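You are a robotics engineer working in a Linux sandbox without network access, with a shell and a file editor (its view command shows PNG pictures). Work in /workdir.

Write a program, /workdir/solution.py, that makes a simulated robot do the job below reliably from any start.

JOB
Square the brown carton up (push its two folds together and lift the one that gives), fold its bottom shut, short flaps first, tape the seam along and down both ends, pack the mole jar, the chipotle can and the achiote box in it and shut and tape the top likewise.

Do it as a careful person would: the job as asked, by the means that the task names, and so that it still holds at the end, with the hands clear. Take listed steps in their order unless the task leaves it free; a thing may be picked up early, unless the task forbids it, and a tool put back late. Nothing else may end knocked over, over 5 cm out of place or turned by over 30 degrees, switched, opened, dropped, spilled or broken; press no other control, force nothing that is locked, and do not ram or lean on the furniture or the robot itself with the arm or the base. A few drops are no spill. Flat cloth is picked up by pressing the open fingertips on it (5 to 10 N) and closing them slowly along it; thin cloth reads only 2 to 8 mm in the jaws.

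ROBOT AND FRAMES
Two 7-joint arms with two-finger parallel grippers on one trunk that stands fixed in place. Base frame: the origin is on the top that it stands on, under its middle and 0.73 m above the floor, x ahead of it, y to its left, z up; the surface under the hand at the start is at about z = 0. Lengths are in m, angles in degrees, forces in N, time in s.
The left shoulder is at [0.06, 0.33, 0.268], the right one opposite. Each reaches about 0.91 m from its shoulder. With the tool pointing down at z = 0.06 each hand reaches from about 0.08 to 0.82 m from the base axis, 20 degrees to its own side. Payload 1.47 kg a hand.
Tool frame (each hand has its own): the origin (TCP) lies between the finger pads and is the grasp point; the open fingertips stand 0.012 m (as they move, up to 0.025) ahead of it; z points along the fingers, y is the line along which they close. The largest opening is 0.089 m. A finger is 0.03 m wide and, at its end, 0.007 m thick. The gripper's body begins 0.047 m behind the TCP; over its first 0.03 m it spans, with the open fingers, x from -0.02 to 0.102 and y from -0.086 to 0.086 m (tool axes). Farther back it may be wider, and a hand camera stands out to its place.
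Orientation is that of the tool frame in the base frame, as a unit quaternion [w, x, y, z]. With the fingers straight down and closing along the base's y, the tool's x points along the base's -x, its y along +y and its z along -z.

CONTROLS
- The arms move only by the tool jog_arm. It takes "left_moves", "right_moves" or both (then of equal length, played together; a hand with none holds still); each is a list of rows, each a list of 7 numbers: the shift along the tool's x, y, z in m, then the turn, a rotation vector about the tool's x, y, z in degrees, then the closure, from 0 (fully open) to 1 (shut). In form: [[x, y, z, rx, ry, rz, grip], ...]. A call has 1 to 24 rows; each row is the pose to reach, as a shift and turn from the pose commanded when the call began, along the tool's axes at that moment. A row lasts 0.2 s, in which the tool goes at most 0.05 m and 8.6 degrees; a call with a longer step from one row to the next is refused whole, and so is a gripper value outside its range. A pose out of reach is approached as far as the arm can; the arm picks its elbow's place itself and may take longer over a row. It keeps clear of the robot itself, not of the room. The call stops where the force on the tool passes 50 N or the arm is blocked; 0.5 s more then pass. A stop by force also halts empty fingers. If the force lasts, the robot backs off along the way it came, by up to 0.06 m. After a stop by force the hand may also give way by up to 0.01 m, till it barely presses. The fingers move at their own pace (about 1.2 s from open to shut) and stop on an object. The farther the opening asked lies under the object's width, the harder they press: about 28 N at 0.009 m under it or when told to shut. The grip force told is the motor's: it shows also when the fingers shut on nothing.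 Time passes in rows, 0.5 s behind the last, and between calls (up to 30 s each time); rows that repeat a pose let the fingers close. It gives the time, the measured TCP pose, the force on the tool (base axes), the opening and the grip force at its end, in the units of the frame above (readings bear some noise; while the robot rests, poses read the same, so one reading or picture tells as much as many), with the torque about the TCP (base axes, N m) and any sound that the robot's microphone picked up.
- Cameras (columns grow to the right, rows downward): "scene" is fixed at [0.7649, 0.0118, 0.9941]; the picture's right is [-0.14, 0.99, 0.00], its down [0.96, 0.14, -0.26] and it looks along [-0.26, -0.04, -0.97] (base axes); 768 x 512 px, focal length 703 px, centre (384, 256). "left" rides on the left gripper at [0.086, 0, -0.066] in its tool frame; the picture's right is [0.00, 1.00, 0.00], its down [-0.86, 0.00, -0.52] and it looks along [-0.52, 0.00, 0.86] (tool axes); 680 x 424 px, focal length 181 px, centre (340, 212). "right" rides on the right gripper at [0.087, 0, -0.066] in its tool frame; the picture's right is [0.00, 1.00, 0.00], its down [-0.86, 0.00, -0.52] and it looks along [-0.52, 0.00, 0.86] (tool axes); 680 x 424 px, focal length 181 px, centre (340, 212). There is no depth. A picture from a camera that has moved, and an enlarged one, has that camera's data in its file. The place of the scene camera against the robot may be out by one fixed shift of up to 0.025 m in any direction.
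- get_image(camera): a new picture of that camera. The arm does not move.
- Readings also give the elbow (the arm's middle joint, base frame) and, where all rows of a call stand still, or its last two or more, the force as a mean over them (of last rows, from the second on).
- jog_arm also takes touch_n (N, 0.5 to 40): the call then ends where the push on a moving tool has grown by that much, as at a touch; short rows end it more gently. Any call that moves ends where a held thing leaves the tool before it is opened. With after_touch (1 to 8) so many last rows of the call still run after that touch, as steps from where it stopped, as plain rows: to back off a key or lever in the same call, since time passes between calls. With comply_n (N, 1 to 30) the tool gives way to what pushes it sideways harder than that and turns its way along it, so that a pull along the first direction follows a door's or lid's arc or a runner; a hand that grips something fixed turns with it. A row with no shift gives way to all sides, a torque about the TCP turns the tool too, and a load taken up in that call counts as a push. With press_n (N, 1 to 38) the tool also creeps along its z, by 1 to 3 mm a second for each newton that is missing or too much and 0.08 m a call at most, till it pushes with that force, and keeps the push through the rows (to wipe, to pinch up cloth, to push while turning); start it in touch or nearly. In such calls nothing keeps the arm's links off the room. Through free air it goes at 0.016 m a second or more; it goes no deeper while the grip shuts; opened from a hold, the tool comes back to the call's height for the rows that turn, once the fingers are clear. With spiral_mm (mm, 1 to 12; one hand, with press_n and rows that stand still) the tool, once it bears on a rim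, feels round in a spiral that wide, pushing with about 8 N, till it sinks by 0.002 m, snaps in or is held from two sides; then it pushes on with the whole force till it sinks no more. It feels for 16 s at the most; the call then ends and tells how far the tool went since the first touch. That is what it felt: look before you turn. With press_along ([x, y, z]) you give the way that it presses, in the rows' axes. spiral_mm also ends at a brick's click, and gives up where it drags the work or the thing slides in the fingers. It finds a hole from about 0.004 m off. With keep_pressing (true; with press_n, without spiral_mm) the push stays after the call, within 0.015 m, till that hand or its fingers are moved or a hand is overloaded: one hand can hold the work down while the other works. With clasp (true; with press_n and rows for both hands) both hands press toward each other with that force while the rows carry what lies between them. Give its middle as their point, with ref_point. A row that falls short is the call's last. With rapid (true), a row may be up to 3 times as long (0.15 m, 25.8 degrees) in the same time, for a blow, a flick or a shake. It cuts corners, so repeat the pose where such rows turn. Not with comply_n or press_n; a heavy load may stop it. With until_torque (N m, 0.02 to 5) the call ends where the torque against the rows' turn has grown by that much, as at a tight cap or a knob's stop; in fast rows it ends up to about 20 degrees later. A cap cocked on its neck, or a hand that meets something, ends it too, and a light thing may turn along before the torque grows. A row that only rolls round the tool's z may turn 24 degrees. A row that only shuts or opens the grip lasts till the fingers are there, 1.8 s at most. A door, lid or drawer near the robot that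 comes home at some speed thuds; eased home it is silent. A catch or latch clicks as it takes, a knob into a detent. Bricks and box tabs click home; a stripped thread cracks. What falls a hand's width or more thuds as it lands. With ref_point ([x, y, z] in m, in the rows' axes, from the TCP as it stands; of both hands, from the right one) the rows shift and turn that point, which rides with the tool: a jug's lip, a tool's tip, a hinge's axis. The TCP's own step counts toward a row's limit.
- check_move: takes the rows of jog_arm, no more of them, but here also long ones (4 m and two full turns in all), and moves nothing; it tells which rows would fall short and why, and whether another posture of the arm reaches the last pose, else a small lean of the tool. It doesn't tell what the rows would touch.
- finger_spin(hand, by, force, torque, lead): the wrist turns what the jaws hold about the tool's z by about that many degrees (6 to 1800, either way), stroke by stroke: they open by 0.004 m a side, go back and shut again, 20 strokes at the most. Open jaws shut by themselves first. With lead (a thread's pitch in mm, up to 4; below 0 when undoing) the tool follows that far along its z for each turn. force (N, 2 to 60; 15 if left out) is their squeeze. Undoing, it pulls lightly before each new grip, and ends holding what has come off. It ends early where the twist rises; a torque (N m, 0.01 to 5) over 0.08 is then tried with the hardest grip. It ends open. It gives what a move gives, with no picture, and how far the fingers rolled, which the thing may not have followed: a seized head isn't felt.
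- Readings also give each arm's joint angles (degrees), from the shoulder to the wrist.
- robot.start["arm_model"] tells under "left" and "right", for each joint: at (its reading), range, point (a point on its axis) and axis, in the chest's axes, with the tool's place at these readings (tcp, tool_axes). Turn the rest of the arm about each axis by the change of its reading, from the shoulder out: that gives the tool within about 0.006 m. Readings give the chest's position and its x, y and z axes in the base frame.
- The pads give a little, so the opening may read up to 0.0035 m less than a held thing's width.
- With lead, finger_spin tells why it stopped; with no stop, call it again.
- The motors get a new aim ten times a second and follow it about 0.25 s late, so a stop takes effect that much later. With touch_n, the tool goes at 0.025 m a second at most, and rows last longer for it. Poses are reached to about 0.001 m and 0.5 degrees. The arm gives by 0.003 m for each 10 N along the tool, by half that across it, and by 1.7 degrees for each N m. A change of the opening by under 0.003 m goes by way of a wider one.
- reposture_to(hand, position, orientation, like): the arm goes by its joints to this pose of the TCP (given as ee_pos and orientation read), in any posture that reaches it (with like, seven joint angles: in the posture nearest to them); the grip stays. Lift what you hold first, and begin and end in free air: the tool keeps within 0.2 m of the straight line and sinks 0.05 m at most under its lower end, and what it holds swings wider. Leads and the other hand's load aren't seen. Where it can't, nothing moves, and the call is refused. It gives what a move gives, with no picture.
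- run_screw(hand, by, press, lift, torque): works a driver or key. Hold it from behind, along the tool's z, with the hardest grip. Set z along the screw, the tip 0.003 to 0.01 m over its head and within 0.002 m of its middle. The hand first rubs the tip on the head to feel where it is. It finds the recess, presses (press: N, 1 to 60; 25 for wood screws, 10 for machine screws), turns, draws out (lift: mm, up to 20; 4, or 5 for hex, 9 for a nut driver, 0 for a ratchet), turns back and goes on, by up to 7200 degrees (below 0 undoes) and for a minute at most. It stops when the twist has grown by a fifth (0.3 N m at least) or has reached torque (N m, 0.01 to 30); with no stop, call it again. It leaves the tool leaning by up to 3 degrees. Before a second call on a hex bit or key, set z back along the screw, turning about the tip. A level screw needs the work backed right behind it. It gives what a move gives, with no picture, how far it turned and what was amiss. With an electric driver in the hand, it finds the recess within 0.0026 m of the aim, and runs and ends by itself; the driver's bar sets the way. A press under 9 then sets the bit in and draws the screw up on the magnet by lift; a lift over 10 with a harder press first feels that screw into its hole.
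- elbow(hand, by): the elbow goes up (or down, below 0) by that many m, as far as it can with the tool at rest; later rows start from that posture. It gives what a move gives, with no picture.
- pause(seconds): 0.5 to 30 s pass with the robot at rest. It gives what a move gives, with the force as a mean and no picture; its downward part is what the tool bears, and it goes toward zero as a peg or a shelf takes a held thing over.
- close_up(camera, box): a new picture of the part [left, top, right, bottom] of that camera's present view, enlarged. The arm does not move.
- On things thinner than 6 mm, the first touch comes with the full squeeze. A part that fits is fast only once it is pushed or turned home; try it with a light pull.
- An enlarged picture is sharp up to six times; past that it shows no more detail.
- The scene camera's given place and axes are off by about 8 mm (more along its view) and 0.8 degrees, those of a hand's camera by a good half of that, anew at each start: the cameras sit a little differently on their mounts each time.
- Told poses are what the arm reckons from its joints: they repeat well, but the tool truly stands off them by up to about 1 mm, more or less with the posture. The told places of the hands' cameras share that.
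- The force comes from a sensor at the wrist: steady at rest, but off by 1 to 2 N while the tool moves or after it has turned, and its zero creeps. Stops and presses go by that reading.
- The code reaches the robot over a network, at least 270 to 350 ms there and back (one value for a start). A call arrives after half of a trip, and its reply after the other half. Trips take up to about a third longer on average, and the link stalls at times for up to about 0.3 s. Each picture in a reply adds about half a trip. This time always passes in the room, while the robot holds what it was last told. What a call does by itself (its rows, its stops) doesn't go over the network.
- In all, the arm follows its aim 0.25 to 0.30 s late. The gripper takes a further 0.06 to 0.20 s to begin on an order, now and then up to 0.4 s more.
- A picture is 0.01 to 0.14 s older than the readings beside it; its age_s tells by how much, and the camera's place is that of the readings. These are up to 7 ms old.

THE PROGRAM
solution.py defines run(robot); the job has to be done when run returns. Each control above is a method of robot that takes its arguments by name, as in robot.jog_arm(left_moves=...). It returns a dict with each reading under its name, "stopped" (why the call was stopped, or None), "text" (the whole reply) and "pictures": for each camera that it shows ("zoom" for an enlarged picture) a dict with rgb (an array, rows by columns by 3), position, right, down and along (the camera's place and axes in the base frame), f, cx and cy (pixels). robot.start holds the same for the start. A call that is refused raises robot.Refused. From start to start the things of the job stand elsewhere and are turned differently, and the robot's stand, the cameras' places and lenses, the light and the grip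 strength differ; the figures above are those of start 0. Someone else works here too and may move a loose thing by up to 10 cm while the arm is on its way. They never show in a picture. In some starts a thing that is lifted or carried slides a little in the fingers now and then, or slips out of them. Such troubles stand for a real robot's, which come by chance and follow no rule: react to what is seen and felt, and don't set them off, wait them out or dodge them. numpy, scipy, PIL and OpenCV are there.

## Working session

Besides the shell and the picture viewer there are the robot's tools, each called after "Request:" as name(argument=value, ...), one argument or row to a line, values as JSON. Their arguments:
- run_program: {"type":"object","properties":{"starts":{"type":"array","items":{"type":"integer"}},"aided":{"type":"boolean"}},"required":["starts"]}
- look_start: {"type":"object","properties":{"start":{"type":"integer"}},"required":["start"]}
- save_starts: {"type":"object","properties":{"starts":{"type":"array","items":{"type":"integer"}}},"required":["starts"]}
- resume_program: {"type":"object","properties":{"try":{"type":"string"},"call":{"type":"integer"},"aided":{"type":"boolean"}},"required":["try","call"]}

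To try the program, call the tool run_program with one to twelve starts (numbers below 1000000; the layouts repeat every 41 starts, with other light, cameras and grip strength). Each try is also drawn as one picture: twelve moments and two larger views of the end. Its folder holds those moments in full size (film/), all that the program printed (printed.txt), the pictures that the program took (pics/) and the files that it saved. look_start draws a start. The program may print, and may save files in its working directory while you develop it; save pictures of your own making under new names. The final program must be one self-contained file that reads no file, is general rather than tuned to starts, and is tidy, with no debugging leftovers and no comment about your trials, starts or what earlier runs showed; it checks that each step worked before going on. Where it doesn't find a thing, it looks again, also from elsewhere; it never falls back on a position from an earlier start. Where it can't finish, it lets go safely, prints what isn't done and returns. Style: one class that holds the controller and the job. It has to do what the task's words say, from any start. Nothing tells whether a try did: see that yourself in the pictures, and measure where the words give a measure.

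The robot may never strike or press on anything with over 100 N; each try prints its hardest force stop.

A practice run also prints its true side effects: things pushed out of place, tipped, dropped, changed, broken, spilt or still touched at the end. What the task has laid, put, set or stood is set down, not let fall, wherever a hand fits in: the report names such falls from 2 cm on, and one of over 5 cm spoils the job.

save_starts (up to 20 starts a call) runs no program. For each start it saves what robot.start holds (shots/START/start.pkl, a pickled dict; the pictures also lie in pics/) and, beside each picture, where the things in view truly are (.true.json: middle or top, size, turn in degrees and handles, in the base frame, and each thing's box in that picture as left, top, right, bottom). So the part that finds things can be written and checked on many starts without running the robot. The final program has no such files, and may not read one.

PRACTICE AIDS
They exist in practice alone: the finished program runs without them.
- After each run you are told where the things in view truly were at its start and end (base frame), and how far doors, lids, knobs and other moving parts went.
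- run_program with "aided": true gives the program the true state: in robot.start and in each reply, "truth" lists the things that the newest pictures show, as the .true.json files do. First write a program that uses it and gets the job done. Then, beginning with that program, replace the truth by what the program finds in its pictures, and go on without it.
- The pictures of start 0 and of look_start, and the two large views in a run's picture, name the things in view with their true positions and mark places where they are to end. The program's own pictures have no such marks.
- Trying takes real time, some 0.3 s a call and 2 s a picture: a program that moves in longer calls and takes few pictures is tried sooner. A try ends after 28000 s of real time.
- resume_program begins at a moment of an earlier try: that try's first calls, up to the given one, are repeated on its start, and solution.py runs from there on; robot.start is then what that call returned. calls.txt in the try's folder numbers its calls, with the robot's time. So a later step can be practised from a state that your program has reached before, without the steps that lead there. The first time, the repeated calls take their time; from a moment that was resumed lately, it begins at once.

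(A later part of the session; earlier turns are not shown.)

View /tmp/m.png

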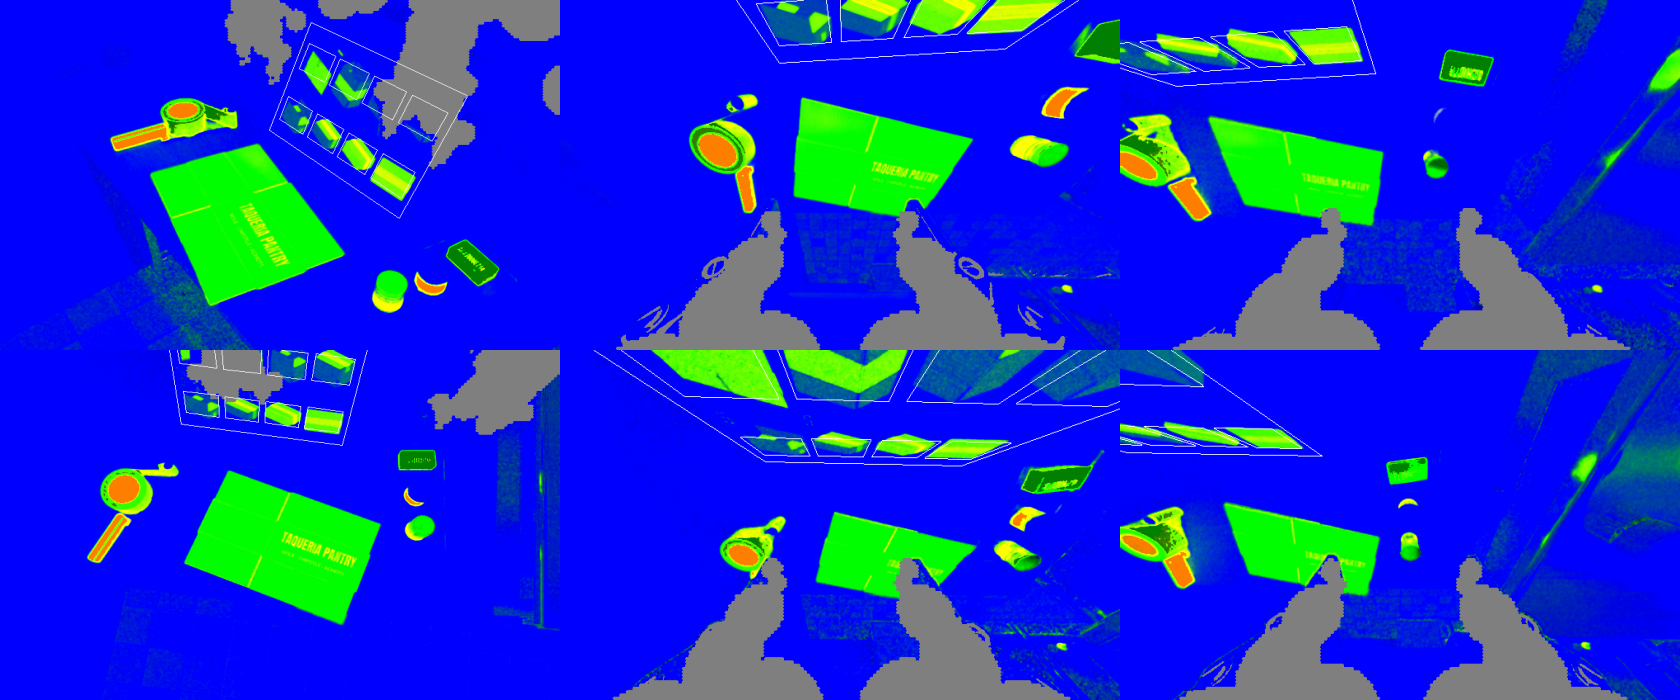

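```bash
cd /workdir && python3 - <<'E'
s=open('src/b_sight.py').read()
a=s.index('    "leaflet": [('); b=s.index('# How each colour')
s=s[:a]+'''    "leaflet": [(slab(0.001, width, z - half, z + half, (0, y, 0)) @ LEAFLET_LEAN.T, "tinted", weight)
                for z in (0.075, 0.218) for y in (0.05, -0.05, 0.15, -0.15)
                for width, half, weight in ((0.086, 0.036, 2), (0.104, 0.065, -1))]}
'''+s[b:]
s=s.replace('''    "grey": lambda''','''    "tinted": lambda r, y, l: ((r + 0.15) / 0.08).clip(0, 1) * (r < 0.3) * (y < 0.3),
    "grey": lambda''')
open('src/b_sight.py','w').write(s)
s=open('dev/vtest.py').read()
s=s.replace("SHAPES['leaflet'][-1][0]","slab(.001,.42,0,.297)@LEAFLET_LEAN.T")
open('dev/vtest.py','w').write(s)
E
export OMP_NUM_THREADS=1 OPENBLAS_NUM_THREADS=1; python3 dev/vtest.py
```

```text
 0 |fla  98 3.0   1  -4 -1|lea -1389 2.9  -1  -2 -1|gun  73 2.1  -3  -6 -0|box  68 3.0   2  -4  1|jar  32 3.0   2  -4|can  24 2.9   3  -3|tra  46 1.6  -3  -6  1 5s
 1 |fla  96 2.9  -0  -1 -0|lea -1583 2.8  -1   3 -0|gun  74 2.9  -4   2  1|box  83 2.6  -3   1  1|jar  43 3.0  -3  -1|can  33 3.0  -2  -0|tra  53 1.9  -4  -3  1 4s
 2 |fla  96 2.8  -0  -0 -0|lea -247 3.0 -13 -99  1|gun  67 3.0           |box  42 3.0   1   3 -2|jar  31 3.0  -1   1|can  35 3.0  -1   3|tra  67 2.1  -5  -4  0 4s
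 3 |fla  97 3.0   1  -3 -0|lea 2344 2.7   1  -1 -0|gun  68 2.4  -0  -2  0|box  70 3.0   3  -1 -2|jar   0 0.0 219-684|can  36 3.0   1  -2|tra  27 0.2  52-125 89 4s
 4 |fla  98 3.0   2  -0 -0|lea -131 3.0  -5 102 -1|gun  71 2.2           |box  46 3.0  -0   3 -0|jar  37 3.0   1   3|can  29 3.0   1   3|tra  45 2.0  -5  -0 -0 3s
 5 |fla  97 2.7   2  -5  0|lea -674 2.0  -0  -5 -0|gun  65 2.0           |box  86 2.9   4  -2 -0|jar  44 2.8   2  -4|can  37 2.9   3  -1|tra  33 1.6            3s
 6 |fla  95 3.0   5  -1 -0|lea -181 3.0   0   1 -0|gun  56 3.0   3   0  0|box  74 3.0   5   2 -1|jar  39 3.0   7   0|can  22 3.0   5  -0|tra  38 2.0  -1  -4 -0 3s
 7 |fla  96 3.0  11  -2 -0|lea -155 3.0   3   0  1|gun  60 3.0           |box  53 3.0   9  -0 -2|jar  31 3.0  10  -0|can  30 3.0   9   0|tra  56 2.0   5  -2  1 3s
 8 |fla  97 3.0   3  -2  0|lea -216 3.0   1  -1  0|gun  70 3.0           |box  76 3.0   5   0  1|jar  48 2.9   0  -3|can  41 3.0   1  -2|tra  33 1.9  -3  -2  1 3s
 9 |fla  97 2.9   4   1  0|lea -1422 2.8   1 102 -0|gun  73 3.0           |box  50 3.0   5   4 -2|jar  35 3.0   3   3|can  36 3.0   3   3|tra  66 2.1   0  -1 -0 5s
10 |fla  98 2.8   8  -1  0|lea -242 3.0   2  -1  0|gun  67 3.0   9  -5 -0|box  70 3.0   2   2 -0|jar  41 3.0   5   1|can  35 3.0   5   1|tra  42 1.9   2  -0  0 3s
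11 |fla  95 2.9  -2  -1 -0|lea -412 2.1  -5   1 -0|gun  72 2.0  -2  -5 -1|box  72 2.1   0   1 -3|jar  46 3.0  -2   2|can  39 2.9  -2   0|tra  42 1.7            4s
12 |fla  92 2.9   0  -1 -1|lea -1547 3.0  -5   1 -0|gun  53 3.0  -3   0  1|box  76 3.0  -1   1 -1|jar  44 3.0  -0   0|can  34 3.0  -0   1|tra  48 1.9  -2  -2 -1 4s
13 |fla  95 2.9   4  -3 -0|lea -290 3.0  -1  -1  1|gun  67 3.0   4  -6 -1|box  81 3.0   6  -1 -1|jar  32 3.0   4  -2|can  33 2.9   3  -1|tra  37 1.9            4s
14 |fla  97 3.0   4   1 -0|lea -606 2.8   4 103 -1|gun  76 2.6   1   2  1|box  73 3.0   8   5 -1|jar  46 2.2   6   1|can  36 3.0   6   3|tra  55 1.4   5   1 -1 4s
15 |fla  97 3.0   4   2  0|lea -246 3.0   1   2 -0|gun  73 2.1   2   2  1|box  82 3.0   1   4  1|jar  43 3.0   1   3|can  33 3.0   2   3|tra  47 1.7  -1  -1  1 5s
16 |fla  96 2.9   8  -3 -0|lea -332 2.8   3  -2 -0|gun  67 2.0           |box  78 3.0   8   2 -1|jar  12 2.4  13   5|can  31 3.0   8  -0|tra  22 2.0            4s
17 |fla  92 2.9  -6  -5  0|lea -11812 1.8  -6  -8  1|gun  58 3.0  -5  -5  1|box  87 2.0  -6  -5 -0|jar  59 2.0  -5  -1|can  38 2.0  -8   0|tra  32 1.6  -8  -3 -1 4s
18 |fla  96 2.7   2   3 -0|lea -226 2.1   6 102 -1|gun  55 2.0           |box  68 3.0   2   7 -1|jar  42 3.0   2   4|can  39 3.0   2   6|tra  27 1.9            5s
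19 |fla  94 3.0   1   4  0|lea -416 3.0  -1   3 -1|gun  69 3.0  -1   8  1|box  60 3.0  -1  -1  2|jar  42 3.0  -4   1|can  36 2.8  -2   2|tra  49 2.0            4s
20 |fla  96 3.0   4   4  0|lea -268 2.6   1   3 -1|gun  69 3.0           |box  62 3.0   4   7  1|jar  53 3.0   1   3|can  29 3.0   1   4|tra  40 2.2  -4   2  1 4s
21 |fla  95 2.9   9   5 -0|lea -205 2.7   3   6  1|gun  63 2.0           |box  63 3.0   8   4  1|jar  29 2.1  11   7|can  43 2.8   8   5|tra  40 1.9            5s
22 |fla  96 2.9  -1  -5  0|lea -170 3.0  -4  -3 -1|gun  72 3.0  -3  -3  1|box  76 3.0   1  -2 -1|jar  48 3.0  -1  -5|can  30 3.0  -3  -4|tra  49 1.9  -5  -8 -0 4s
23 |fla  95 2.9   2  -5 -1|lea -188 3.0  -6  -1 -1|gun  52 3.0           |box  32 2.8   1  -1 -0|jar  35 3.0   0  -5|can  33 3.0  -0  -2|tra  44 1.9   1  -7  0 5s
24 |fla  97 2.8   8  -0 -1|lea -212 3.0   2   4  0|gun  70 3.0   6   0  0|box  31 3.0   5   2 -3|jar  45 3.0   6   1|can  31 3.0   7   1|tra  56 2.0   4  -1  0 4s
25 |fla  97 3.0   2   1 -0|lea -442 3.0  -1  -0 -0|gun  69 3.0           |box  84 3.0   1   3 -1|jar  48 3.0   1   1|can  33 3.0   1   3|tra  46 2.1   0  -1  1 5s
26 |fla  96 2.9   4  -3 -0|lea -217 3.0   1   1 -0|gun  66 3.0   4  -5 -1|box  58 3.0   7   2 -3|jar  39 3.0   1  -1|can  31 3.0   4  -0|tra  45 2.1            4s
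27 |fla  97 2.9   6  -1 -0|lea -375 3.0   2   1 -0|gun  74 3.0   4  -1  1|box  79 3.0   5   3 -0|jar  46 3.0   4   1|can  31 3.0   5   1|tra  52 2.1   3  -4  0 4s
28 |fla  97 2.8   7  -1 -0|lea -545 3.0   0   1  1|gun  73 3.0           |box  35 3.0   6   3 -1|jar  40 3.0   7   1|can  34 3.0   7   2|tra  47 2.1   4  -2  0 4s
29 |fla  93 2.8   5   0 -0|lea -173 3.0  -0  -0  0|gun  66 2.8           |box  79 3.0   3   3  0|jar  47 3.0   0   1|can  41 3.0   1   1|tra  51 2.0  -2  -4  1 3s
30 |fla  96 2.9   1  -2  0|lea -286 2.8   2   5  1|gun  43 1.6           |box  46 2.4   4   1  3|jar  51 3.0   0   3|can  42 2.9  -1   2|tra  42 1.7            4s
31 |fla  96 2.9   1   0  0|lea -233 2.7  -2  -0  0|gun  64 1.6           |box  83 3.0  -0   1  0|jar   0 0.0 -568-261|can  30 3.0   0   2|tra   4 2.0            4s
32 |fla  98 2.8  -2   0 -1|lea -299 3.0  -7   4  0|gun  66 2.7           |box  67 3.0  -3   6 -2|jar  38 3.0  -0   3|can  32 3.0  -0   4|tra  47 1.8  -1   4 -0 4s
33 |fla  97 2.8   8  -2 -0|lea -316 2.0   4  -3 -1|gun  64 2.0   6  -5 -1|box  80 3.0   8   1 -1|jar  43 3.0   8   0|can  41 2.9   8   1|tra  43 2.0            3s
34 |fla  94 2.9   3   0 -1|lea -514 3.0  -1   2 -0|gun  55 3.0           |box  70 3.0   3   2 -0|jar  47 3.0   1   1|can  33 3.0   2   2|tra  48 1.9  -1  -1  1 4s
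35 |fla  97 2.9   2   1 -0|lea -532 2.9  -1   1 -0|gun  70 3.0   3  -1  0|box  73 3.0   0   3 -0|jar  42 3.0  -0   2|can  33 3.0  -2   1|tra  49 2.1  -4  -3  0 3s
36 |fla  95 2.9   4   3 -0|lea -205 3.0  -1   4  1|gun  66 3.0   2   4  1|box   6 2.3   1   4 -5|jar  35 3.0   2   2|can  36 2.9   2   3|tra  52 1.6  -4  -2 -0 5s
37 |fla  96 3.0  -0   1  0|lea -272 3.0  -2   3 -0|gun  68 3.0           |box  59 3.0   3   8  0|jar  51 3.0  -1   4|can  34 3.0   1   4|tra  37 1.8  -4   2 -0 3s
38 |fla  86 2.8   6   3  1|lea 145 3.0  74 312 79|gun  61 3.0   5  -6 -2|box  62 1.9 -215-125 24|jar  15 0.2 406-739|can  74 0.3  84-270|tra   3 0.9  82-386 13 5s
39 |fla  97 2.8   5  -1  0|lea -209 2.0  -2  -0  1|gun  38 2.0           |box  75 2.9   5  -0 -1|jar  30 3.0   5   2|can  33 2.9   6   2|tra  36 1.9            3s
40 |fla  98 3.0  -2  -2  0|lea 687 2.9  -5  99 -0|gun  68 3.0  -1  -4  0|box  81 3.0  -3   1 -0|jar  40 2.9  -1  -0|can  42 3.0  -3   1|tra  49 2.0  -8  -2  1 4s
```

```bash
cd /workdir && cat > /tmp/a.py <<'E'
exec(open('/workdir/dev/vtest.py').read().split("if __name__")[0])
S={};E={}
for s in range(0,41,1):
    if s in(17,38): continue
    V,T=one(s,1)
    for k,v in enumerate(V):
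        for n,zs in (('mole jar',(.012,.025,.04,.052,.064)),('chipotle can',(.01,.027,.043))):
            if n not in T: continue
            p=fit([v],SHAPES[n],T[n],(.005,.005,1))[0]; p=vec(*p[:2],0); d=(v.place-p)*vec(1,1,0)
            S.setdefault(n+' top',[]).append(v.sample((p+(.072 if 'jar' in n else .05)*UP)[None])[0])
            if norm(d)>.45*v.place[2]:
                for z in zs: S.setdefault(n+str(z),[]).append(v.sample((p+z*UP+.027*unit(d))[None])[0])
        if v.camera.trust<1: continue
        v.camera.error=np.zeros(6); br=v.colour('brown')
        for name,spot,out in (('near',(.1,TUBE,.012),Y),('far',(.1,-TUBE,.014),-Y),('nearS',(-.15,TUBE,.004),Y),('farS',(-.15,-TUBE,.004),-Y),('A',(-.205,0,.008),-X),('Af',(-.205,.09,.008),-X),('C',(.205,0,.014),X),('Cf',(.205,.09,.014),X)):
            line=v.project(placed(vec(*spot)+out*np.linspace(-.025,.025,101)[:,None],T['flat']))[0]; x=v.read(br,line)
            if v.read(v.seen,line).min()>.9: E.setdefault(name,[]).append(((x+1)/2).sum()*.5-25.25)
for n,v in S.items(): print('%-18s'%n,len(v),*[np.nanpercentile(np.array(v)[:,k],[3,20,50,80,97]).round(2) for k in range(3)])
for n,v in E.items(): print(n,len(v),'%.1f +- %.1f'%(np.median(v),np.std(v)))
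E
python3 /tmp/a.py
```

```text
mole jar top       117 [-0.24 -0.15 -0.08 -0.06 -0.05] [-0.11  0.1   0.19  0.26  0.33] [-0.1   0.12  0.36  0.63  0.8 ]
chipotle can top   117 [-0.26 -0.22 -0.21 -0.2  -0.18] [-0.41 -0.36 -0.33 -0.28 -0.24] [-0.13  0.08  0.35  0.68  0.84]
mole jar0.012      90 [-0.2  -0.17 -0.11 -0.02  0.09] [-0.33 -0.3  -0.22 -0.12  0.01] [-1.55 -1.39 -0.99 -0.2   0.23]
mole jar0.025      90 [0.01 0.1  0.19 0.38 0.44] [-0.18 -0.08  0.04  0.13  0.2 ] [-1.56 -1.45 -1.25 -1.09 -0.8 ]
mole jar0.04       90 [-0.07  0.06  0.29  0.38  0.44] [-0.16 -0.09  0.07  0.17  0.24] [-1.46 -1.33 -1.19 -0.67 -0.49]
mole jar0.052      90 [0.   0.04 0.07 0.14 0.24] [-0.16 -0.09 -0.03  0.02  0.13] [-1.43 -1.2  -1.07 -0.88 -0.72]
mole jar0.064      90 [-0.06 -0.03 -0.02  0.01  0.07] [-0.04  0.08  0.2   0.3   0.43] [-0.87 -0.72 -0.49 -0.41 -0.34]
chipotle can0.01   86 [-0.15 -0.08 -0.01  0.11  0.22] [-0.31 -0.26 -0.2  -0.14 -0.07] [-1.15 -0.92 -0.67 -0.41 -0.11]
chipotle can0.027  86 [0.07 0.21 0.71 0.89 0.97] [-0.26 -0.16 -0.11 -0.07  0.01] [-1.83 -1.66 -1.5  -0.89 -0.44]
chipotle can0.043  86 [-0.13 -0.07 -0.02  0.09  0.19] [-0.32 -0.29 -0.24 -0.18 -0.06] [-0.75 -0.55 -0.33 -0.15  0.08]
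near 76 -0.5 +- 4.8
nearS 73 -0.9 +- 4.7
farS 77 2.9 +- 7.7
A 74 1.6 +- 6.2
Af 72 -1.7 +- 6.2
C 75 0.6 +- 6.6
Cf 77 -3.6 +- 6.7
far 61 -0.1 +- 7.8
```

```bash
cd /workdir && cat > /tmp/a.py <<'E'
exec(open('/workdir/dev/vtest.py').read().split("if __name__")[0])
E=[];F=[];G=[]
for s in range(0,41,1):
    if s in(17,38): continue
    V,T=one(s,1); E.append([v.camera.error for v in V])
    for v in V[1:]:
        v.camera.error=np.zeros(6); F.append(fit([v],SHAPES['flat'],T['flat'],(.01,.01,1))[0]-T['flat'])
        if 'mole jar' in T: G.append(fit([v],SHAPES['mole jar'],T['mole jar'],(.006,.006,1))[0]-T['mole jar'])
print(1e3*np.mean(E,0)); print(1e3*np.std(E,0)); print(np.mean(F,0),np.std(F,0),np.mean(G,0),np.std(G,0))
E
python3 /tmp/a.py
```

```text
[[-5.087  5.857 -0.419  0.068  4.726  3.833]
 [-0.098 -0.433 -0.332 -2.101  0.59  -1.164]
 [ 0.236  0.624 -0.612 -2.104  0.563 -0.937]]
[[ 9.899  8.668 10.498  5.15   5.482  6.627]
 [ 1.418  2.005  2.642  3.393  2.783  2.191]
 [ 1.403  1.918  2.465  3.355  3.498  2.983]]
[ 0.003  0.001 -0.537] [0.005 0.006 0.718] [ 0.003  0.001 -0.096] [0.016 0.009 6.017]
```

```bash
cd /workdir
python3 - <<'E'
import sys; sys.path.insert(0,'dev')
from lib import readlog
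for r in ('011','012'):
    print(r,sorted({t['now'] for n,k,o in readlog(f'runs/{r}_start27') for t in o.get('truth',[]) if 'left wall' in t['name']}))
for r in range(20,26):
  for n,k,o in readlog(f'runs/0{r}_start27'):
    if 'heard' in o.get('text',''): print(r,repr(o.get('heard')),len(k.get('right_moves',[])),o['right_ee_pos'],o['right_wrist_force'])
print([k for k in o])
for n,k,o in readlog('runs/029_start27'):
    if o.get('stopped'): print(o['stopped'])
    if n=='pause': K=[k for k in o if 'left' in k]
print(K)
E
```

```text
011 [2.0]
012 [2.0]
20 'rip' 16 [0.5155, -0.1953, 0.3904] [-0.6, -6.4, 4.2]
21 'rip' 2 [0.5071, -0.2376, 0.3423] [-1.3, -2.9, -4.1]
21 'rip' 2 [0.5067, -0.2371, 0.3616] [-1.1, -3.4, -4.4]
21 'rip' 13 [0.4915, -0.3251, 0.3448] [-0.3, -3.4, -1.9]
23 'snap' 5 [0.543, -0.1397, 0.3521] [-1.2, -9.7, -2.1]
23 'rip' 4 [0.5487, -0.1258, 0.3587] [-2.0, -18.7, 7.0]
23 'rip' 9 [0.5533, -0.1107, 0.3645] [-2.6, -22.0, 12.6]
24 'snap' 4 [0.548, -0.0922, 0.3768] [-0.1, -0.4, -3.8]
24 'rip' 9 [0.5634, 0.0079, 0.3739] [-0.3, -1.3, 4.7]
25 'rip' 0 [0.4916, -0.325, 0.3448] [-0.3, -3.4, -1.9]
25 'rip' 2 [0.5101, -0.2677, 0.3581] [-1.0, -1.5, -0.9]
25 'rip' 2 [0.5143, -0.2377, 0.3585] [-0.4, -1.5, -2.1]
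25 'rip' 2 [0.517, -0.2176, 0.3581] [0.1, -1.1, -1.8]
25 'rip, rip' 8 [0.5271, -0.149, 0.3585] [-0.3, -1.4, -0.9]
25 'rip' 8 [0.5325, -0.1089, 0.3583] [-0.2, -1.6, 0.1]
25 'rip' 6 [0.537, -0.079, 0.3583] [-0.4, -1.4, 0.5]
['stopped', 'text', '2.88 times; it has an f, cx and cy of its own', 'truth']
stopped in row 4 (right hand): the held thing left the tool; the commanded pose is now the measured one
['left_ee_pos', 'left_orientation', 'left_wrist_force', 'left_mean force', 'left_torque', 'left_gripper_width', 'left_gripper_force', 'left_joint angles', 'left_elbow']
```

```bash
cd /workdir && python3 - <<'E'
s=open('src/b_sight.py').read()
s=s.replace('''(drum(0.027, 0.004, 0.072), "dark", 1), (drum(0.027, 0.06, 0.072), "dark", -1),''','''(drum(0.027, 0.013, 0.072), "dark", 1), (drum(0.027, 0.06, 0.072), "dark", -1),''')
s=s.replace('''[(drum(0.028, 0.004, 0.05), "dark", 1), (drum(0.028, 0.048, 0.05), "dark", -1),''','''[(drum(0.028, 0.009, 0.05), "dark", 1), (drum(0.028, 0.044, 0.05), "dark", -1),''')
s=s.replace('(r - 0.02) / 0.12','(r + 0.05) / 0.1')
a=s.index('class Camera:'); b=s.index('class View:')
s=s[:a]+'''def new_camera(trust):
    """What is known of a camera: how it sits on its mount and how it shows the carton's brown."""
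    return SimpleNamespace(trust=trust, error=np.zeros(6), brown=vec(0.23, 0.38, 4.77))


'''+s[b:]
s=s.replace('''        if name not in self.sums:
            self.sums[name] = np.pad(self.colour(name), ((1, 1), (1, 0))).cumsum(1)
''','''        rows, key = 8 if rough else 32, (name, rough, *self.camera.brown)
        if key not in self.sums:
            image = self.colour(name).clip(-0.15 if rough and name not in ("brown", "grey") else -1, 1)
            self.sums[key] = np.pad(image, ((1, 1), (1, 0))).cumsum(1)
''').replace("def cover(self, prisms, name, rows):","def cover(self, prisms, name, rough):").replace("map_coordinates(self.sums[name]","map_coordinates(self.sums[key]")
s=s.replace("def likeness(views, shape, poses, rows=32):","def likeness(views, shape, poses, rough=False):").replace("colour, rows)\n","colour, rough)\n").replace("part, 8)","part, True)").replace("< 2.5 * step","< 1.5 * step").replace("    for _ in range(3):\n        guess","    for _ in range(4):\n        guess")
a=s.index('def quality'); b=s.index('def calibrate')
s=s[:a]+'''def quality(views, shape, pose):
    """How well the seen parts of a shape are filled with its colours: 1 at best, 0 if too little of it is seen."""
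    points = placed(shape[0][0], pose).reshape(-1, 3)
    if sum(np.isfinite(view.sample((points[:, None] + points) / 2)).mean() for view in views) < 0.6:
        return 0.0
    seen = [(prism, "seen", abs(weight) if colour == "grey" else weight)
            for prism, colour, weight in shape if colour != "tinted" or weight > 0]
    return likeness(views, shape, pose[None])[0] / (likeness(views, seen, pose[None])[0] + 1e-9)


def around(pose, reach, step, turn=0, turn_step=10):
    """Search ranges about a pose."""
    return [(middle - half, middle + half + 1e-6, by)
            for middle, half, by in zip(pose, (reach, reach, turn), (step, step, turn_step))]


def mesh(xs, ys, z):
    return np.stack(np.meshgrid(np.arange(*xs), np.arange(*ys), [z]), -1).reshape(-1, 3)


'''+s[b:]
s=s.replace("half - 0.0035","half - 0.003")
open('src/b_sight.py','w').write(s)

s=open('src/a_geom.py').read()
s=s.replace("import cv2\n","import re\nfrom types import SimpleNamespace\n\nimport cv2\n",1).replace('X, Y, UP = np.eye(3)','SIDE = {"left": 1, "right": -1}\nX, Y, UP = np.eye(3)')
s=s.replace("(.087, 0, -.077, .021), (.06, 0, -.105, .012)]","(.092, 0, -.076, .024), (.06, 0, -.105, .012)]")
s=s.replace('''class Arm:''','''def poke(point, out, lean, grip=1.0, turn=np.eye(3), edge=0.0):
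    """The tool pose with the fingertips at a point, leaning out to the side that its camera is on.

    With edge, the point lies that far from the middle of the tips toward the camera."""
    R = turn @ frame(-UP * cos(lean) - out * sin(lean), out)
    return point - R @ vec(edge, 0, fingertip(grip)[1]), R, grip


def moved(pose, by, grip=None):
    return pose[0] + by, pose[1], pose[2] if grip is None else grip


class Arm:''')
open('src/a_geom.py','w').write(s)

s=open('src/c_motion.py').read()
s=s.replace('''        self.things = {}  # name: obstacle blocks
''','''        self.things = {}  # name: obstacle blocks
        self.pose = {}  # name: x, y and heading
        self.form = "flat"  # the carton's shape
        self.holding_down = False  # whether the left hand presses on the carton
        self.cameras = {"left": new_camera(1), "right": new_camera(1), "scene": new_camera(0.5)}
''')
a=s.index('    def move(self'); b=s.index('    # ------------------------------------------------------------ planning')
s=s[:a]+'''    def move(self, steps, step=0.04, turn=7.5, **options):
        """Plays steps {hand: (place, axes, grip)} one after the other. Tells whether they ran to their end."""
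        rows, last = [], dict(self.aim)
        for goals in steps:
            n = max(steps_between(last[h], goal, step, turn) for h, goal in goals.items())
            rows += [dict(zip(goals, row)) for row in zip(*(between(last[h], goal, n) for h, goal in goals.items()))]
            last.update(goals)
        while rows:
            batch, before = rows[:int(np.ceil(len(rows) / np.ceil(len(rows) / 22)))], dict(self.aim)
            moves = {}
            for h in batch[0]:
                self.guard(h, [row[h] for row in batch])
                p0, R0, _ = self.aim[h]
                moves[h + "_moves"] = [np.r_[R0.T @ (p - p0), rotvec(R0.T @ R), g].tolist() for p, R, g in (r[h] for r in batch)]
            self.call("jog_arm", **moves, **options)
            self.aim.update(batch[-1])
            stopped = self.reply["stopped"]
            if stopped:
                if "as much as" not in stopped: print("halt", stopped[8:100])  # DEV
                self.settle()
                if self.mere_parting(stopped):
                    rows = rows[int(re.search(r"row (\\d+)", stopped + "row 99")[1]):len(batch) - 1] + rows[len(batch) - 1:]
                self.keep_holding(before, batch[0])
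                if not self.mere_parting(stopped):
                    return False
                continue
            rows = rows[len(batch):]
            for h, (place, axes, grip) in batch[-1].items():
                (p, R), give = self.measured(h), norm(self.force(h))
                if norm(place - p) > 0.006 + 0.0012 * give or norm(rotvec(axes.T @ R)) > 3 + 0.4 * give:
                    print("astray", h, place - p, self.joints(h), self.reply["text"].split("time:")[0])  # DEV
                    self.aim[h], stopped = (p, R, grip), True
            if stopped:
                return False
        return True

    def call(self, control, **arguments):
        self.reply = getattr(self.robot, control)(**arguments)
        self.sounds += (self.reply.get("heard") or "").replace(",", " ").split()

    def settle(self):
        """After a stop, both hands are commanded to stay where they are."""
        self.aim = {h: (*self.measured(h), self.aim[h][2]) for h in HANDS}

    def mere_parting(self, stopped):
        """Whether a stop only tells that fingers which pressed on something have come off it."""
        return "held thing" in stopped and not any(len(self.load[h]) and h + " hand" in stopped for h in HANDS)

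    def keep_holding(self, before, moving):
        """Takes up again the push of the left hand, which a stop has ended."""
        if self.holding_down and "left" not in moving:
            self.move([{"left": before["left"]}])

    def go(self, hand, *poses, **options):
        return self.move([{hand: pose} for pose in poses], **options)

    def shift(self, hand, by, **options):
        return self.go(hand, moved(self.aim[hand], by), **options)

    def grip(self, hand, closure):
        return self.go(hand, moved(self.aim[hand], 0, closure))

    def press(self, hand, way, newtons, rest, give, most):
        """Edges along a way till the push, over the force at rest, is as asked. give: metres for each newton."""
        gone = 0.0
        for _ in range(12):
            missing = newtons + (self.force(hand) - rest) @ way
            if abs(missing) < 0.3 + 0.08 * newtons:
                return True
            by = float(np.clip(missing * give, -0.008, min(0.008, most - gone)))
            gone += by
            if abs(by) < 1e-4 or not self.shift(hand, by * way, step=0.004):
                break
        return False

'''+s[b:]
s=s.replace('''    def plan(self, hand''','''    def guard(self, hand, rows):
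        """Refuses rows that would run the arm into something."""
        arm = self.arm[hand]
        track = self.follow(hand, self.joints(hand)[None], [self.aim[hand]] + rows[::-3][::-1])[1][0]
        gaps = gap_to_blocks(arm.balls(track), arm.radii, self.blocks())
        if gaps.min() < min(0, gaps[0] - 0.005):
            raise Trouble(f"the {hand} arm would hit something")

    def plan(self, hand''')
a=s.index('                self.reply = self.robot.reposture_to(')
s=s[:a]+'''                before = dict(self.aim)
                self.call("reposture_to", hand=hand, position=p[-1].tolist(), like=q.tolist(),
                          orientation=np.roll(Rotation.from_matrix(R[-1]).as_quat(), 1).tolist())
                self.aim[hand], stopped = (*self.measured(hand), self.aim[hand][2]), self.reply["stopped"]
                if np.abs(q - self.joints(hand)).max() > 8 or stopped: print("swing", hand, q.round(), self.joints(hand), stopped)  # DEV
                if not stopped:
                    return
                self.settle()
                self.keep_holding(before, [hand])
                if not self.mere_parting(stopped) or len(self.load[hand]) or depth > 4:
                    raise Trouble(f"the {hand} arm was stopped on its way")
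            except self.robot.Refused as refusal:
                print("refused", hand, depth, q.round(), refusal)  # DEV
                if depth >= 3:
                    if not self.go(hand, *[(a, b, self.aim[hand][2]) for a, b in zip(p[2::3], R[2::3])]):
                        raise Trouble(f"the {hand} arm cannot get on")
                    return
        self.swing(hand, (self.joints(hand) + q) / 2, depth + 1)
        self.swing(hand, q, depth + 1)

    def reach(self, steps):
        """Brings the hands to the first of the steps, in postures that suit all of them."""
        goals = {}
        for hand in steps[0]:
            avoid = None if OTHER[hand] in steps[0] else self.standing(OTHER[hand])
            mark, track = self.plan(hand, [step[hand] for step in steps], avoid)
            if mark < 0.4: print("reach", hand, round(mark, 2), None if track is None else track[0].round())  # DEV
            if mark < -0.1:
                raise Trouble(f"the {hand} arm has no room to work")
            goals[hand] = track[0]

        def room(hand):
            return gap_to_balls(*self.body(hand, goals[hand][None], 0), *self.standing(OTHER[hand]))[0]

        for hand in sorted(goals, key=room, reverse=True):
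            for q in self.route(hand, goals[hand]):
                self.swing(hand, q)
        self.move(steps[:1])

    def choose(self, way, options, but):
        """The first option whose way leaves hands and arms enough room, or else the one that leaves most."""
        best, choice = -np.inf, None
        for option in options:
            steps = way(option)
            paths = {hand: [step[hand] for step in steps] for hand in steps[0]}
            mark = min(self.hand_gap(hand, path, but) for hand, path in paths.items()) / 0.02
            for hand, path in paths.items():
                if mark > best:
                    mark = min(mark, self.plan(hand, path, tries=50)[0])
            if mark > best:
                best, choice = mark, option
            if best > 0.5:
                break
        if best < 0.4: print("choose", round(best, 2), choice)  # DEV
        return choice
'''
s=s.replace('''        self.cameras = {''','''        self.sounds = []
        self.cameras = {''')
open('src/c_motion.py','w').write(s)
E
cat > src/d_find.py <<'E'

    # ------------------------------------------------------------- finding

    def views(self, pictures):
        balls = [np.concatenate(part) for part in zip(*(self.standing(h) for h in HANDS))]
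        return [View(picture, self.cameras[name], *balls) for name, picture in pictures.items()]

    def look(self, cameras=("scene", "left", "right")):
        return self.views({name: self.robot.get_image(camera=name)["pictures"][name] for name in cameras})

    def outline(self, name):
        """Prisms that hold a thing."""
        if name == "tape gun":
            return [slab(0.14, 0.03, 0, 0.048), slab(0.106, 0.12, 0, 0.058, HUB - 0.007 * Y), slab(0.08, 0.07, 0, 0.056, (0.21, -0.012, 0))]
        if name == "leaflet":
            return [slab(0.01, 0.42, 0, 0.3) @ LEAFLET_LEAN.T]
        if name in GOODS:
            return [slab(*GOODS[name][:2], 0, GOODS[name][2] + CARD)]
        return [slab(0.3, 0.15, 0, 0.014) if name == "tray" else SHAPES[self.form][0][0]]

    def note(self, name, pose):
        """Records where a thing is, also as an obstacle."""
        self.pose[name], self.things[name] = np.array(pose, float), []
        for prism in self.outline(name):
            corners = placed(prism, pose)
            R = frame(placed(prism[1, 0], pose[:3]) - placed(prism[0, 0], pose[:3]), corners[0, 0] - corners[0, 1])
            self.things[name].append(block(corners.mean((0, 1)), R, np.ptp(corners.reshape(-1, 3) @ R, axis=0)))

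    def hide(self, views, name):
        for view in views:
            for prism in self.outline(name):
                view.hide(placed(prism * (1.03, 1.03, 1), self.pose[name]))

    def spy(self, views, name, *ranges):
        """Looks for a thing in the views and records it. Tells whether it is there."""
        shape = SHAPES[self.form if name == "carton" else name]
        pose = search(views, shape, *ranges)
        mark = quality(views, shape, pose)
        self.report(name, pose, mark)  # DEV
        if mark < LEAST_QUALITY.get(name, 0.15):
            return False
        self.note(name, pose)
        return True

    def spy_near(self, views, name, reach):
        pose = self.pose[name]
        if name == "carton":
            slant = [(-30, 90, 15)] if self.form == "lying tube" else []
            return self.spy(views, name, *around(pose, reach, 0.04, 24 if reach < 0.2 else 84, 12), *slant)
        if name == "tape gun":
            hub = search(views, [(drum(0.037, 0.053, 0.055), "red", 1)], *around(placed(HUB, pose), reach + 0.05, 0.025))
            return self.spy(views, name, *around((*hub[:2], pose[2]), 0.14, 0.02, 180, 10))
        return self.spy(views, name, *around(pose, reach, 0.02, 60 * (name == "achiote box"), 60))

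    def find(self, name, cameras=("scene", "left", "right")):
        """Looks for a thing near its last place and, if it is not there, all round from above."""
        for reach in (0.12, 0.4):
            views = self.look(cameras)
            for other in self.pose if name != "carton" else ():
                if other == "carton" or reach > 0.2 and other not in (name, "tray"):
                    self.hide(views, other)
            if self.spy_near(views, name, reach):
                return views
            if reach < 0.2:
                self.stand_back()
                cameras = self.cameras
        raise Trouble(f"the {name} is not to be seen as it should be")

    def stand_back(self):
        """Takes the free hands up to where their cameras overlook the table."""
        x = max(0.5, self.pose["leaflet"][0] + 0.15) if "leaflet" in self.pose else 0.55
        height = 0.24 if self.form == "flat" else 0.33
        free = [h for h in HANDS if not len(self.load[h]) and not (self.holding_down and h == "left")]
        if free:
            self.reach([{h: (vec(x, -0.08 + 0.24 * SIDE[h], height), frame(-UP, X), 0.0) for h in free}])

    def fence(self):
        """Keeps the arms from what may stand beside and behind the things on the table."""
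        sides = [middle[1] + s * np.abs(R[1]) @ half for name, blocks in self.things.items()
                 if name in ("tape gun", "tray") for middle, R, half in blocks for s in (-1, 1)]
        right, left = min([-0.6] + [y - 0.09 for y in sides]), max([0.46] + [y + 0.02 for y in sides])
        self.things["table"] = [block((0.4, 0, -0.05), np.eye(3), (2, 2, 0.1))]
        self.things["room"] = [block((0.3, right - 0.1, 0.5), np.eye(3), (2, 0.2, 2)),
                               block((0.3, left + 0.5, 0.07), np.eye(3), (1.4, 1, 0.2)),
                               block((0.3, left + 0.56, 0.1), np.eye(3), (1.4, 1, 0.28)),
                               block((0, 0, 0.5), np.eye(3), (0.08, 0.08, 1)),
                               block((-0.3, 0, 0.5), np.eye(3), (0.2, 3, 2))]

    def spy_flat(self, views):
        """Finds the flat carton and learns from it how each camera shows colours."""
        for view in views:
            table = view.sample(mesh((0.3, 0.7, 0.02), (-0.55, 0.4, 0.02), 0))
            if np.isfinite(table).any():
                view.camera.brown[:2] += np.nanpercentile(table, 40, 0)[:2] + (0.19, 0.24)
        if not self.spy(views, "carton", (0.3, 0.8, 0.03), (-0.4, 0.4, 0.03), (6, 180, 12)):
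            return False
        for view in views:
            card = view.sample(placed(mesh((-0.17, 0.17, 0.02), (-0.1, 0.1, 0.02), 0.01), self.pose["carton"]))
            if np.isfinite(card).mean() > 0.2:
                view.camera.brown += np.nanmedian(card, 0)
        return True

    def survey(self):
        """Finds everything on the table, from two sides, and calibrates the cameras on the flat carton."""
        board = (0.2, 0.55, 0.03), (-0.3, 0.3, 0.033), (-48, 49, 12)
        pictures = {name: self.robot.get_image(camera=name)["pictures"][name] for name in self.cameras} \
            if self.things else self.robot.start["pictures"]
        first, views = self.views(pictures), self.views(pictures)
        if self.spy_flat(views):
            self.hide(views, "carton")
        self.spy(views, "leaflet", *board)
        self.fence()
        self.stand_back()
        views = self.look()
        if not self.spy_flat(views):
            raise Trouble("the flat carton is not to be seen")
        pose = calibrate(views + [v for v in first if v.camera.trust == 1], self.pose["carton"])
        # The slot between the upper flaps lies toward the fold that stays on the table.
        slots = [np.nansum([np.nanmean(np.min(view.sample(placed(mesh((s - 0.012, s + 0.0121, 0.002), (-0.095, 0.1, 0.19), 0.012), pose))
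                                              .reshape(2, -1, 3)[..., 2], 1)) for view in views])
                 for s in ((SHORT - LONG) / 2, (LONG - SHORT) / 2)]
        self.note("carton", pose + (0, 0, 180 * (slots[1] < slots[0] - 0.3)))
        self.report("carton", self.pose["carton"], slots[0] - slots[1])  # DEV
        self.table_end = pose[0] + 0.04  # the carton's middle may stand this far out
        self.hide(views, "carton")
        for name in ("leaflet", "tape gun", "achiote box", "mole jar", "chipotle can"):
            self.pose.setdefault(name, vec(0.45, 0, 180))
            if not (self.spy(views, name, *board) if name == "leaflet" else self.spy_near(views, name, 0.56)):
                raise Trouble(f"the {name} is not to be seen")
            self.hide(views, name)
        self.spy(views, "tray", *around(np.median([self.pose[name] for name in GOODS], 0), 0.04, 0.008, 88, 4))
        self.fence()

    def approach(self, name, way, options=(None,), cameras=("scene", "left", "right")):
        """Brings the hands to the start of way(pose, option) and looks again. Gives the option that suits."""
        for _ in range(4):
            was = self.pose[name]
            option = self.choose(lambda o: way(was, o), options, (name, "table")) if len(options) > 1 else options[0]
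            self.reach(way(was, option))
            start = dict(self.aim)
            self.find(name, cameras)
            steps = way(self.pose[name], option)
            if all(steps_between(start[h], steps[0][h], 0.03, 12) == 1 and self.aim[h] is start[h] for h in steps[0]):
                self.move(steps[:1])
                return option
        raise Trouble(f"the {name} does not stay in its place")

    def work_spot(self, behind=0.22):
        """The place for the carton: within easy reach, clear of the other things, with this much room behind it."""
        spots = mesh((0.4, self.table_end, 0.005), (-0.25, 0.15, 0.005), 0.005)
        cost = np.max([norm(spots - arm.points[0] * (1, 1, 0)) for arm in self.arm.values()], 0)
        for name, room in (("leaflet", behind), ("tape gun", 0.24), ("tray", 0.2), *((name, 0.28) for name in GOODS)):
            cost += 3 * np.maximum(room - gap_to_blocks(spots[:, None], 0, self.things.get(name, [])), 0)
        return spots[cost.argmin()] * (1, 1, 0)
E
cat > src/e_job.py <<'E'

    # ------------------------------------------------------------ squaring

    def fold_step(self, pose, angle, gap=0.0, rise=0.0, sink=0.0):
        """Both hands at the two folds of a carton that lies on a long wall with this pose and stands open by this angle.

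        Each has an edge of a fingertip in the groove of its fold, or stands a gap off it."""
        middle, along, _ = axes_of(pose)
        lifter = "left" if along[1] > 0 else "right"
        lean = np.interp(angle, (60, 88), (7, 26))
        low = middle - (LONG / 2 + gap + CARD * sin(angle)) * along + (0.03 * sin(lean) + rise) * UP
        high = middle + (LONG / 2 + SHORT * cos(angle) + gap) * along + (CARD + SHORT * sin(angle) + rise - sink) * UP
        half, tip = fingertip(0.75)
        R = frame(-UP * cos(22) - along * sin(22), np.cross(along, UP) * SIDE[lifter])
        return {lifter: (high - R @ vec(0, -SIDE[lifter] * half, tip), R, 0.75), OTHER[lifter]: poke(low, -along, lean, edge=-0.015)}

    @staticmethod
    def lower_wall(pose):
        """The pose of the wall on which a flat or half-open carton lies, and how far it stands open."""
        angle = 90 - pose[3] if len(pose) > 3 else 2.0
        return vec(*placed(-SHORT / 2 * cos(angle) * X, pose[:3])[:2], pose[2]), angle

    def make_room(self):
        """Slides the flat carton aside if the fingers have no room at its folds."""
        rim = slab(LONG + SHORT, 2 * TUBE, 0.008, 0)[0]
        rim = np.concatenate([np.linspace(a, b, 20) for a, b in zip(rim, np.roll(rim, 1, 0))])

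        def room(pose):
            step = self.fold_step(*self.lower_wall(pose), gap=0.012)
            return min(gap_to_blocks(placed(rim, pose), 0, self.blocks(("carton", "table"))),
                       *(self.hand_gap(h, [step[h]], ("carton", "table")) for h in HANDS))

        def way(pose, goal):
            touch = [poke(placed(vec(-0.02, 0, 0.014), p), axes_of(p)[2], 0, 0.0) for p in (pose, goal)]
            return [{"right": w} for w in (moved(touch[0], 0.14 * UP), moved(touch[0], 0.008 * UP), touch[1])]

        now = self.pose["carton"]
        print("room", room(now))  # DEV
        if room(now) > 0.004:
            return
        changes = [vec(x, y, turn) for x in (-0.04, -0.02, 0, 0.02) for y in np.arange(-0.075, 0.08, 0.015) for turn in range(-16, 17, 8)]
        goal = now + max(changes, key=lambda c: min(room(now + c), 0.014) - 0.08 * norm(c * (1, 1, 0.004)))
        print("drag", goal - now, room(goal))  # DEV
        self.approach("carton", way, [goal])
        steps = way(self.pose["carton"], goal)
        self.move(steps[1:2])
        self.press("right", -UP, 7, self.force("right"), 0.0005, 0.02)
        self.go("right", moved(steps[2]["right"], (self.aim["right"][0] - steps[2]["right"][0]) * UP), step=0.008, turn=2)
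        self.shift("right", 0.08 * UP)
        self.note("carton", goal)

    def raise_walls(self, overbend):
        """Pushes the two folds together, lifts the one that gives, and bends it past square so that it stays."""
        end = self.work_spot(0.19)

        def way(pose, turn, pushed=False):
            wall, start = self.lower_wall(pose)
            goal = vec(*end[:2], wall[2] + wrap(turn - wall[2], 180))
            steps = [] if pushed else [self.fold_step(wall, start, 0.012, 0.13), self.fold_step(wall, start, 0.012, 0.001)]
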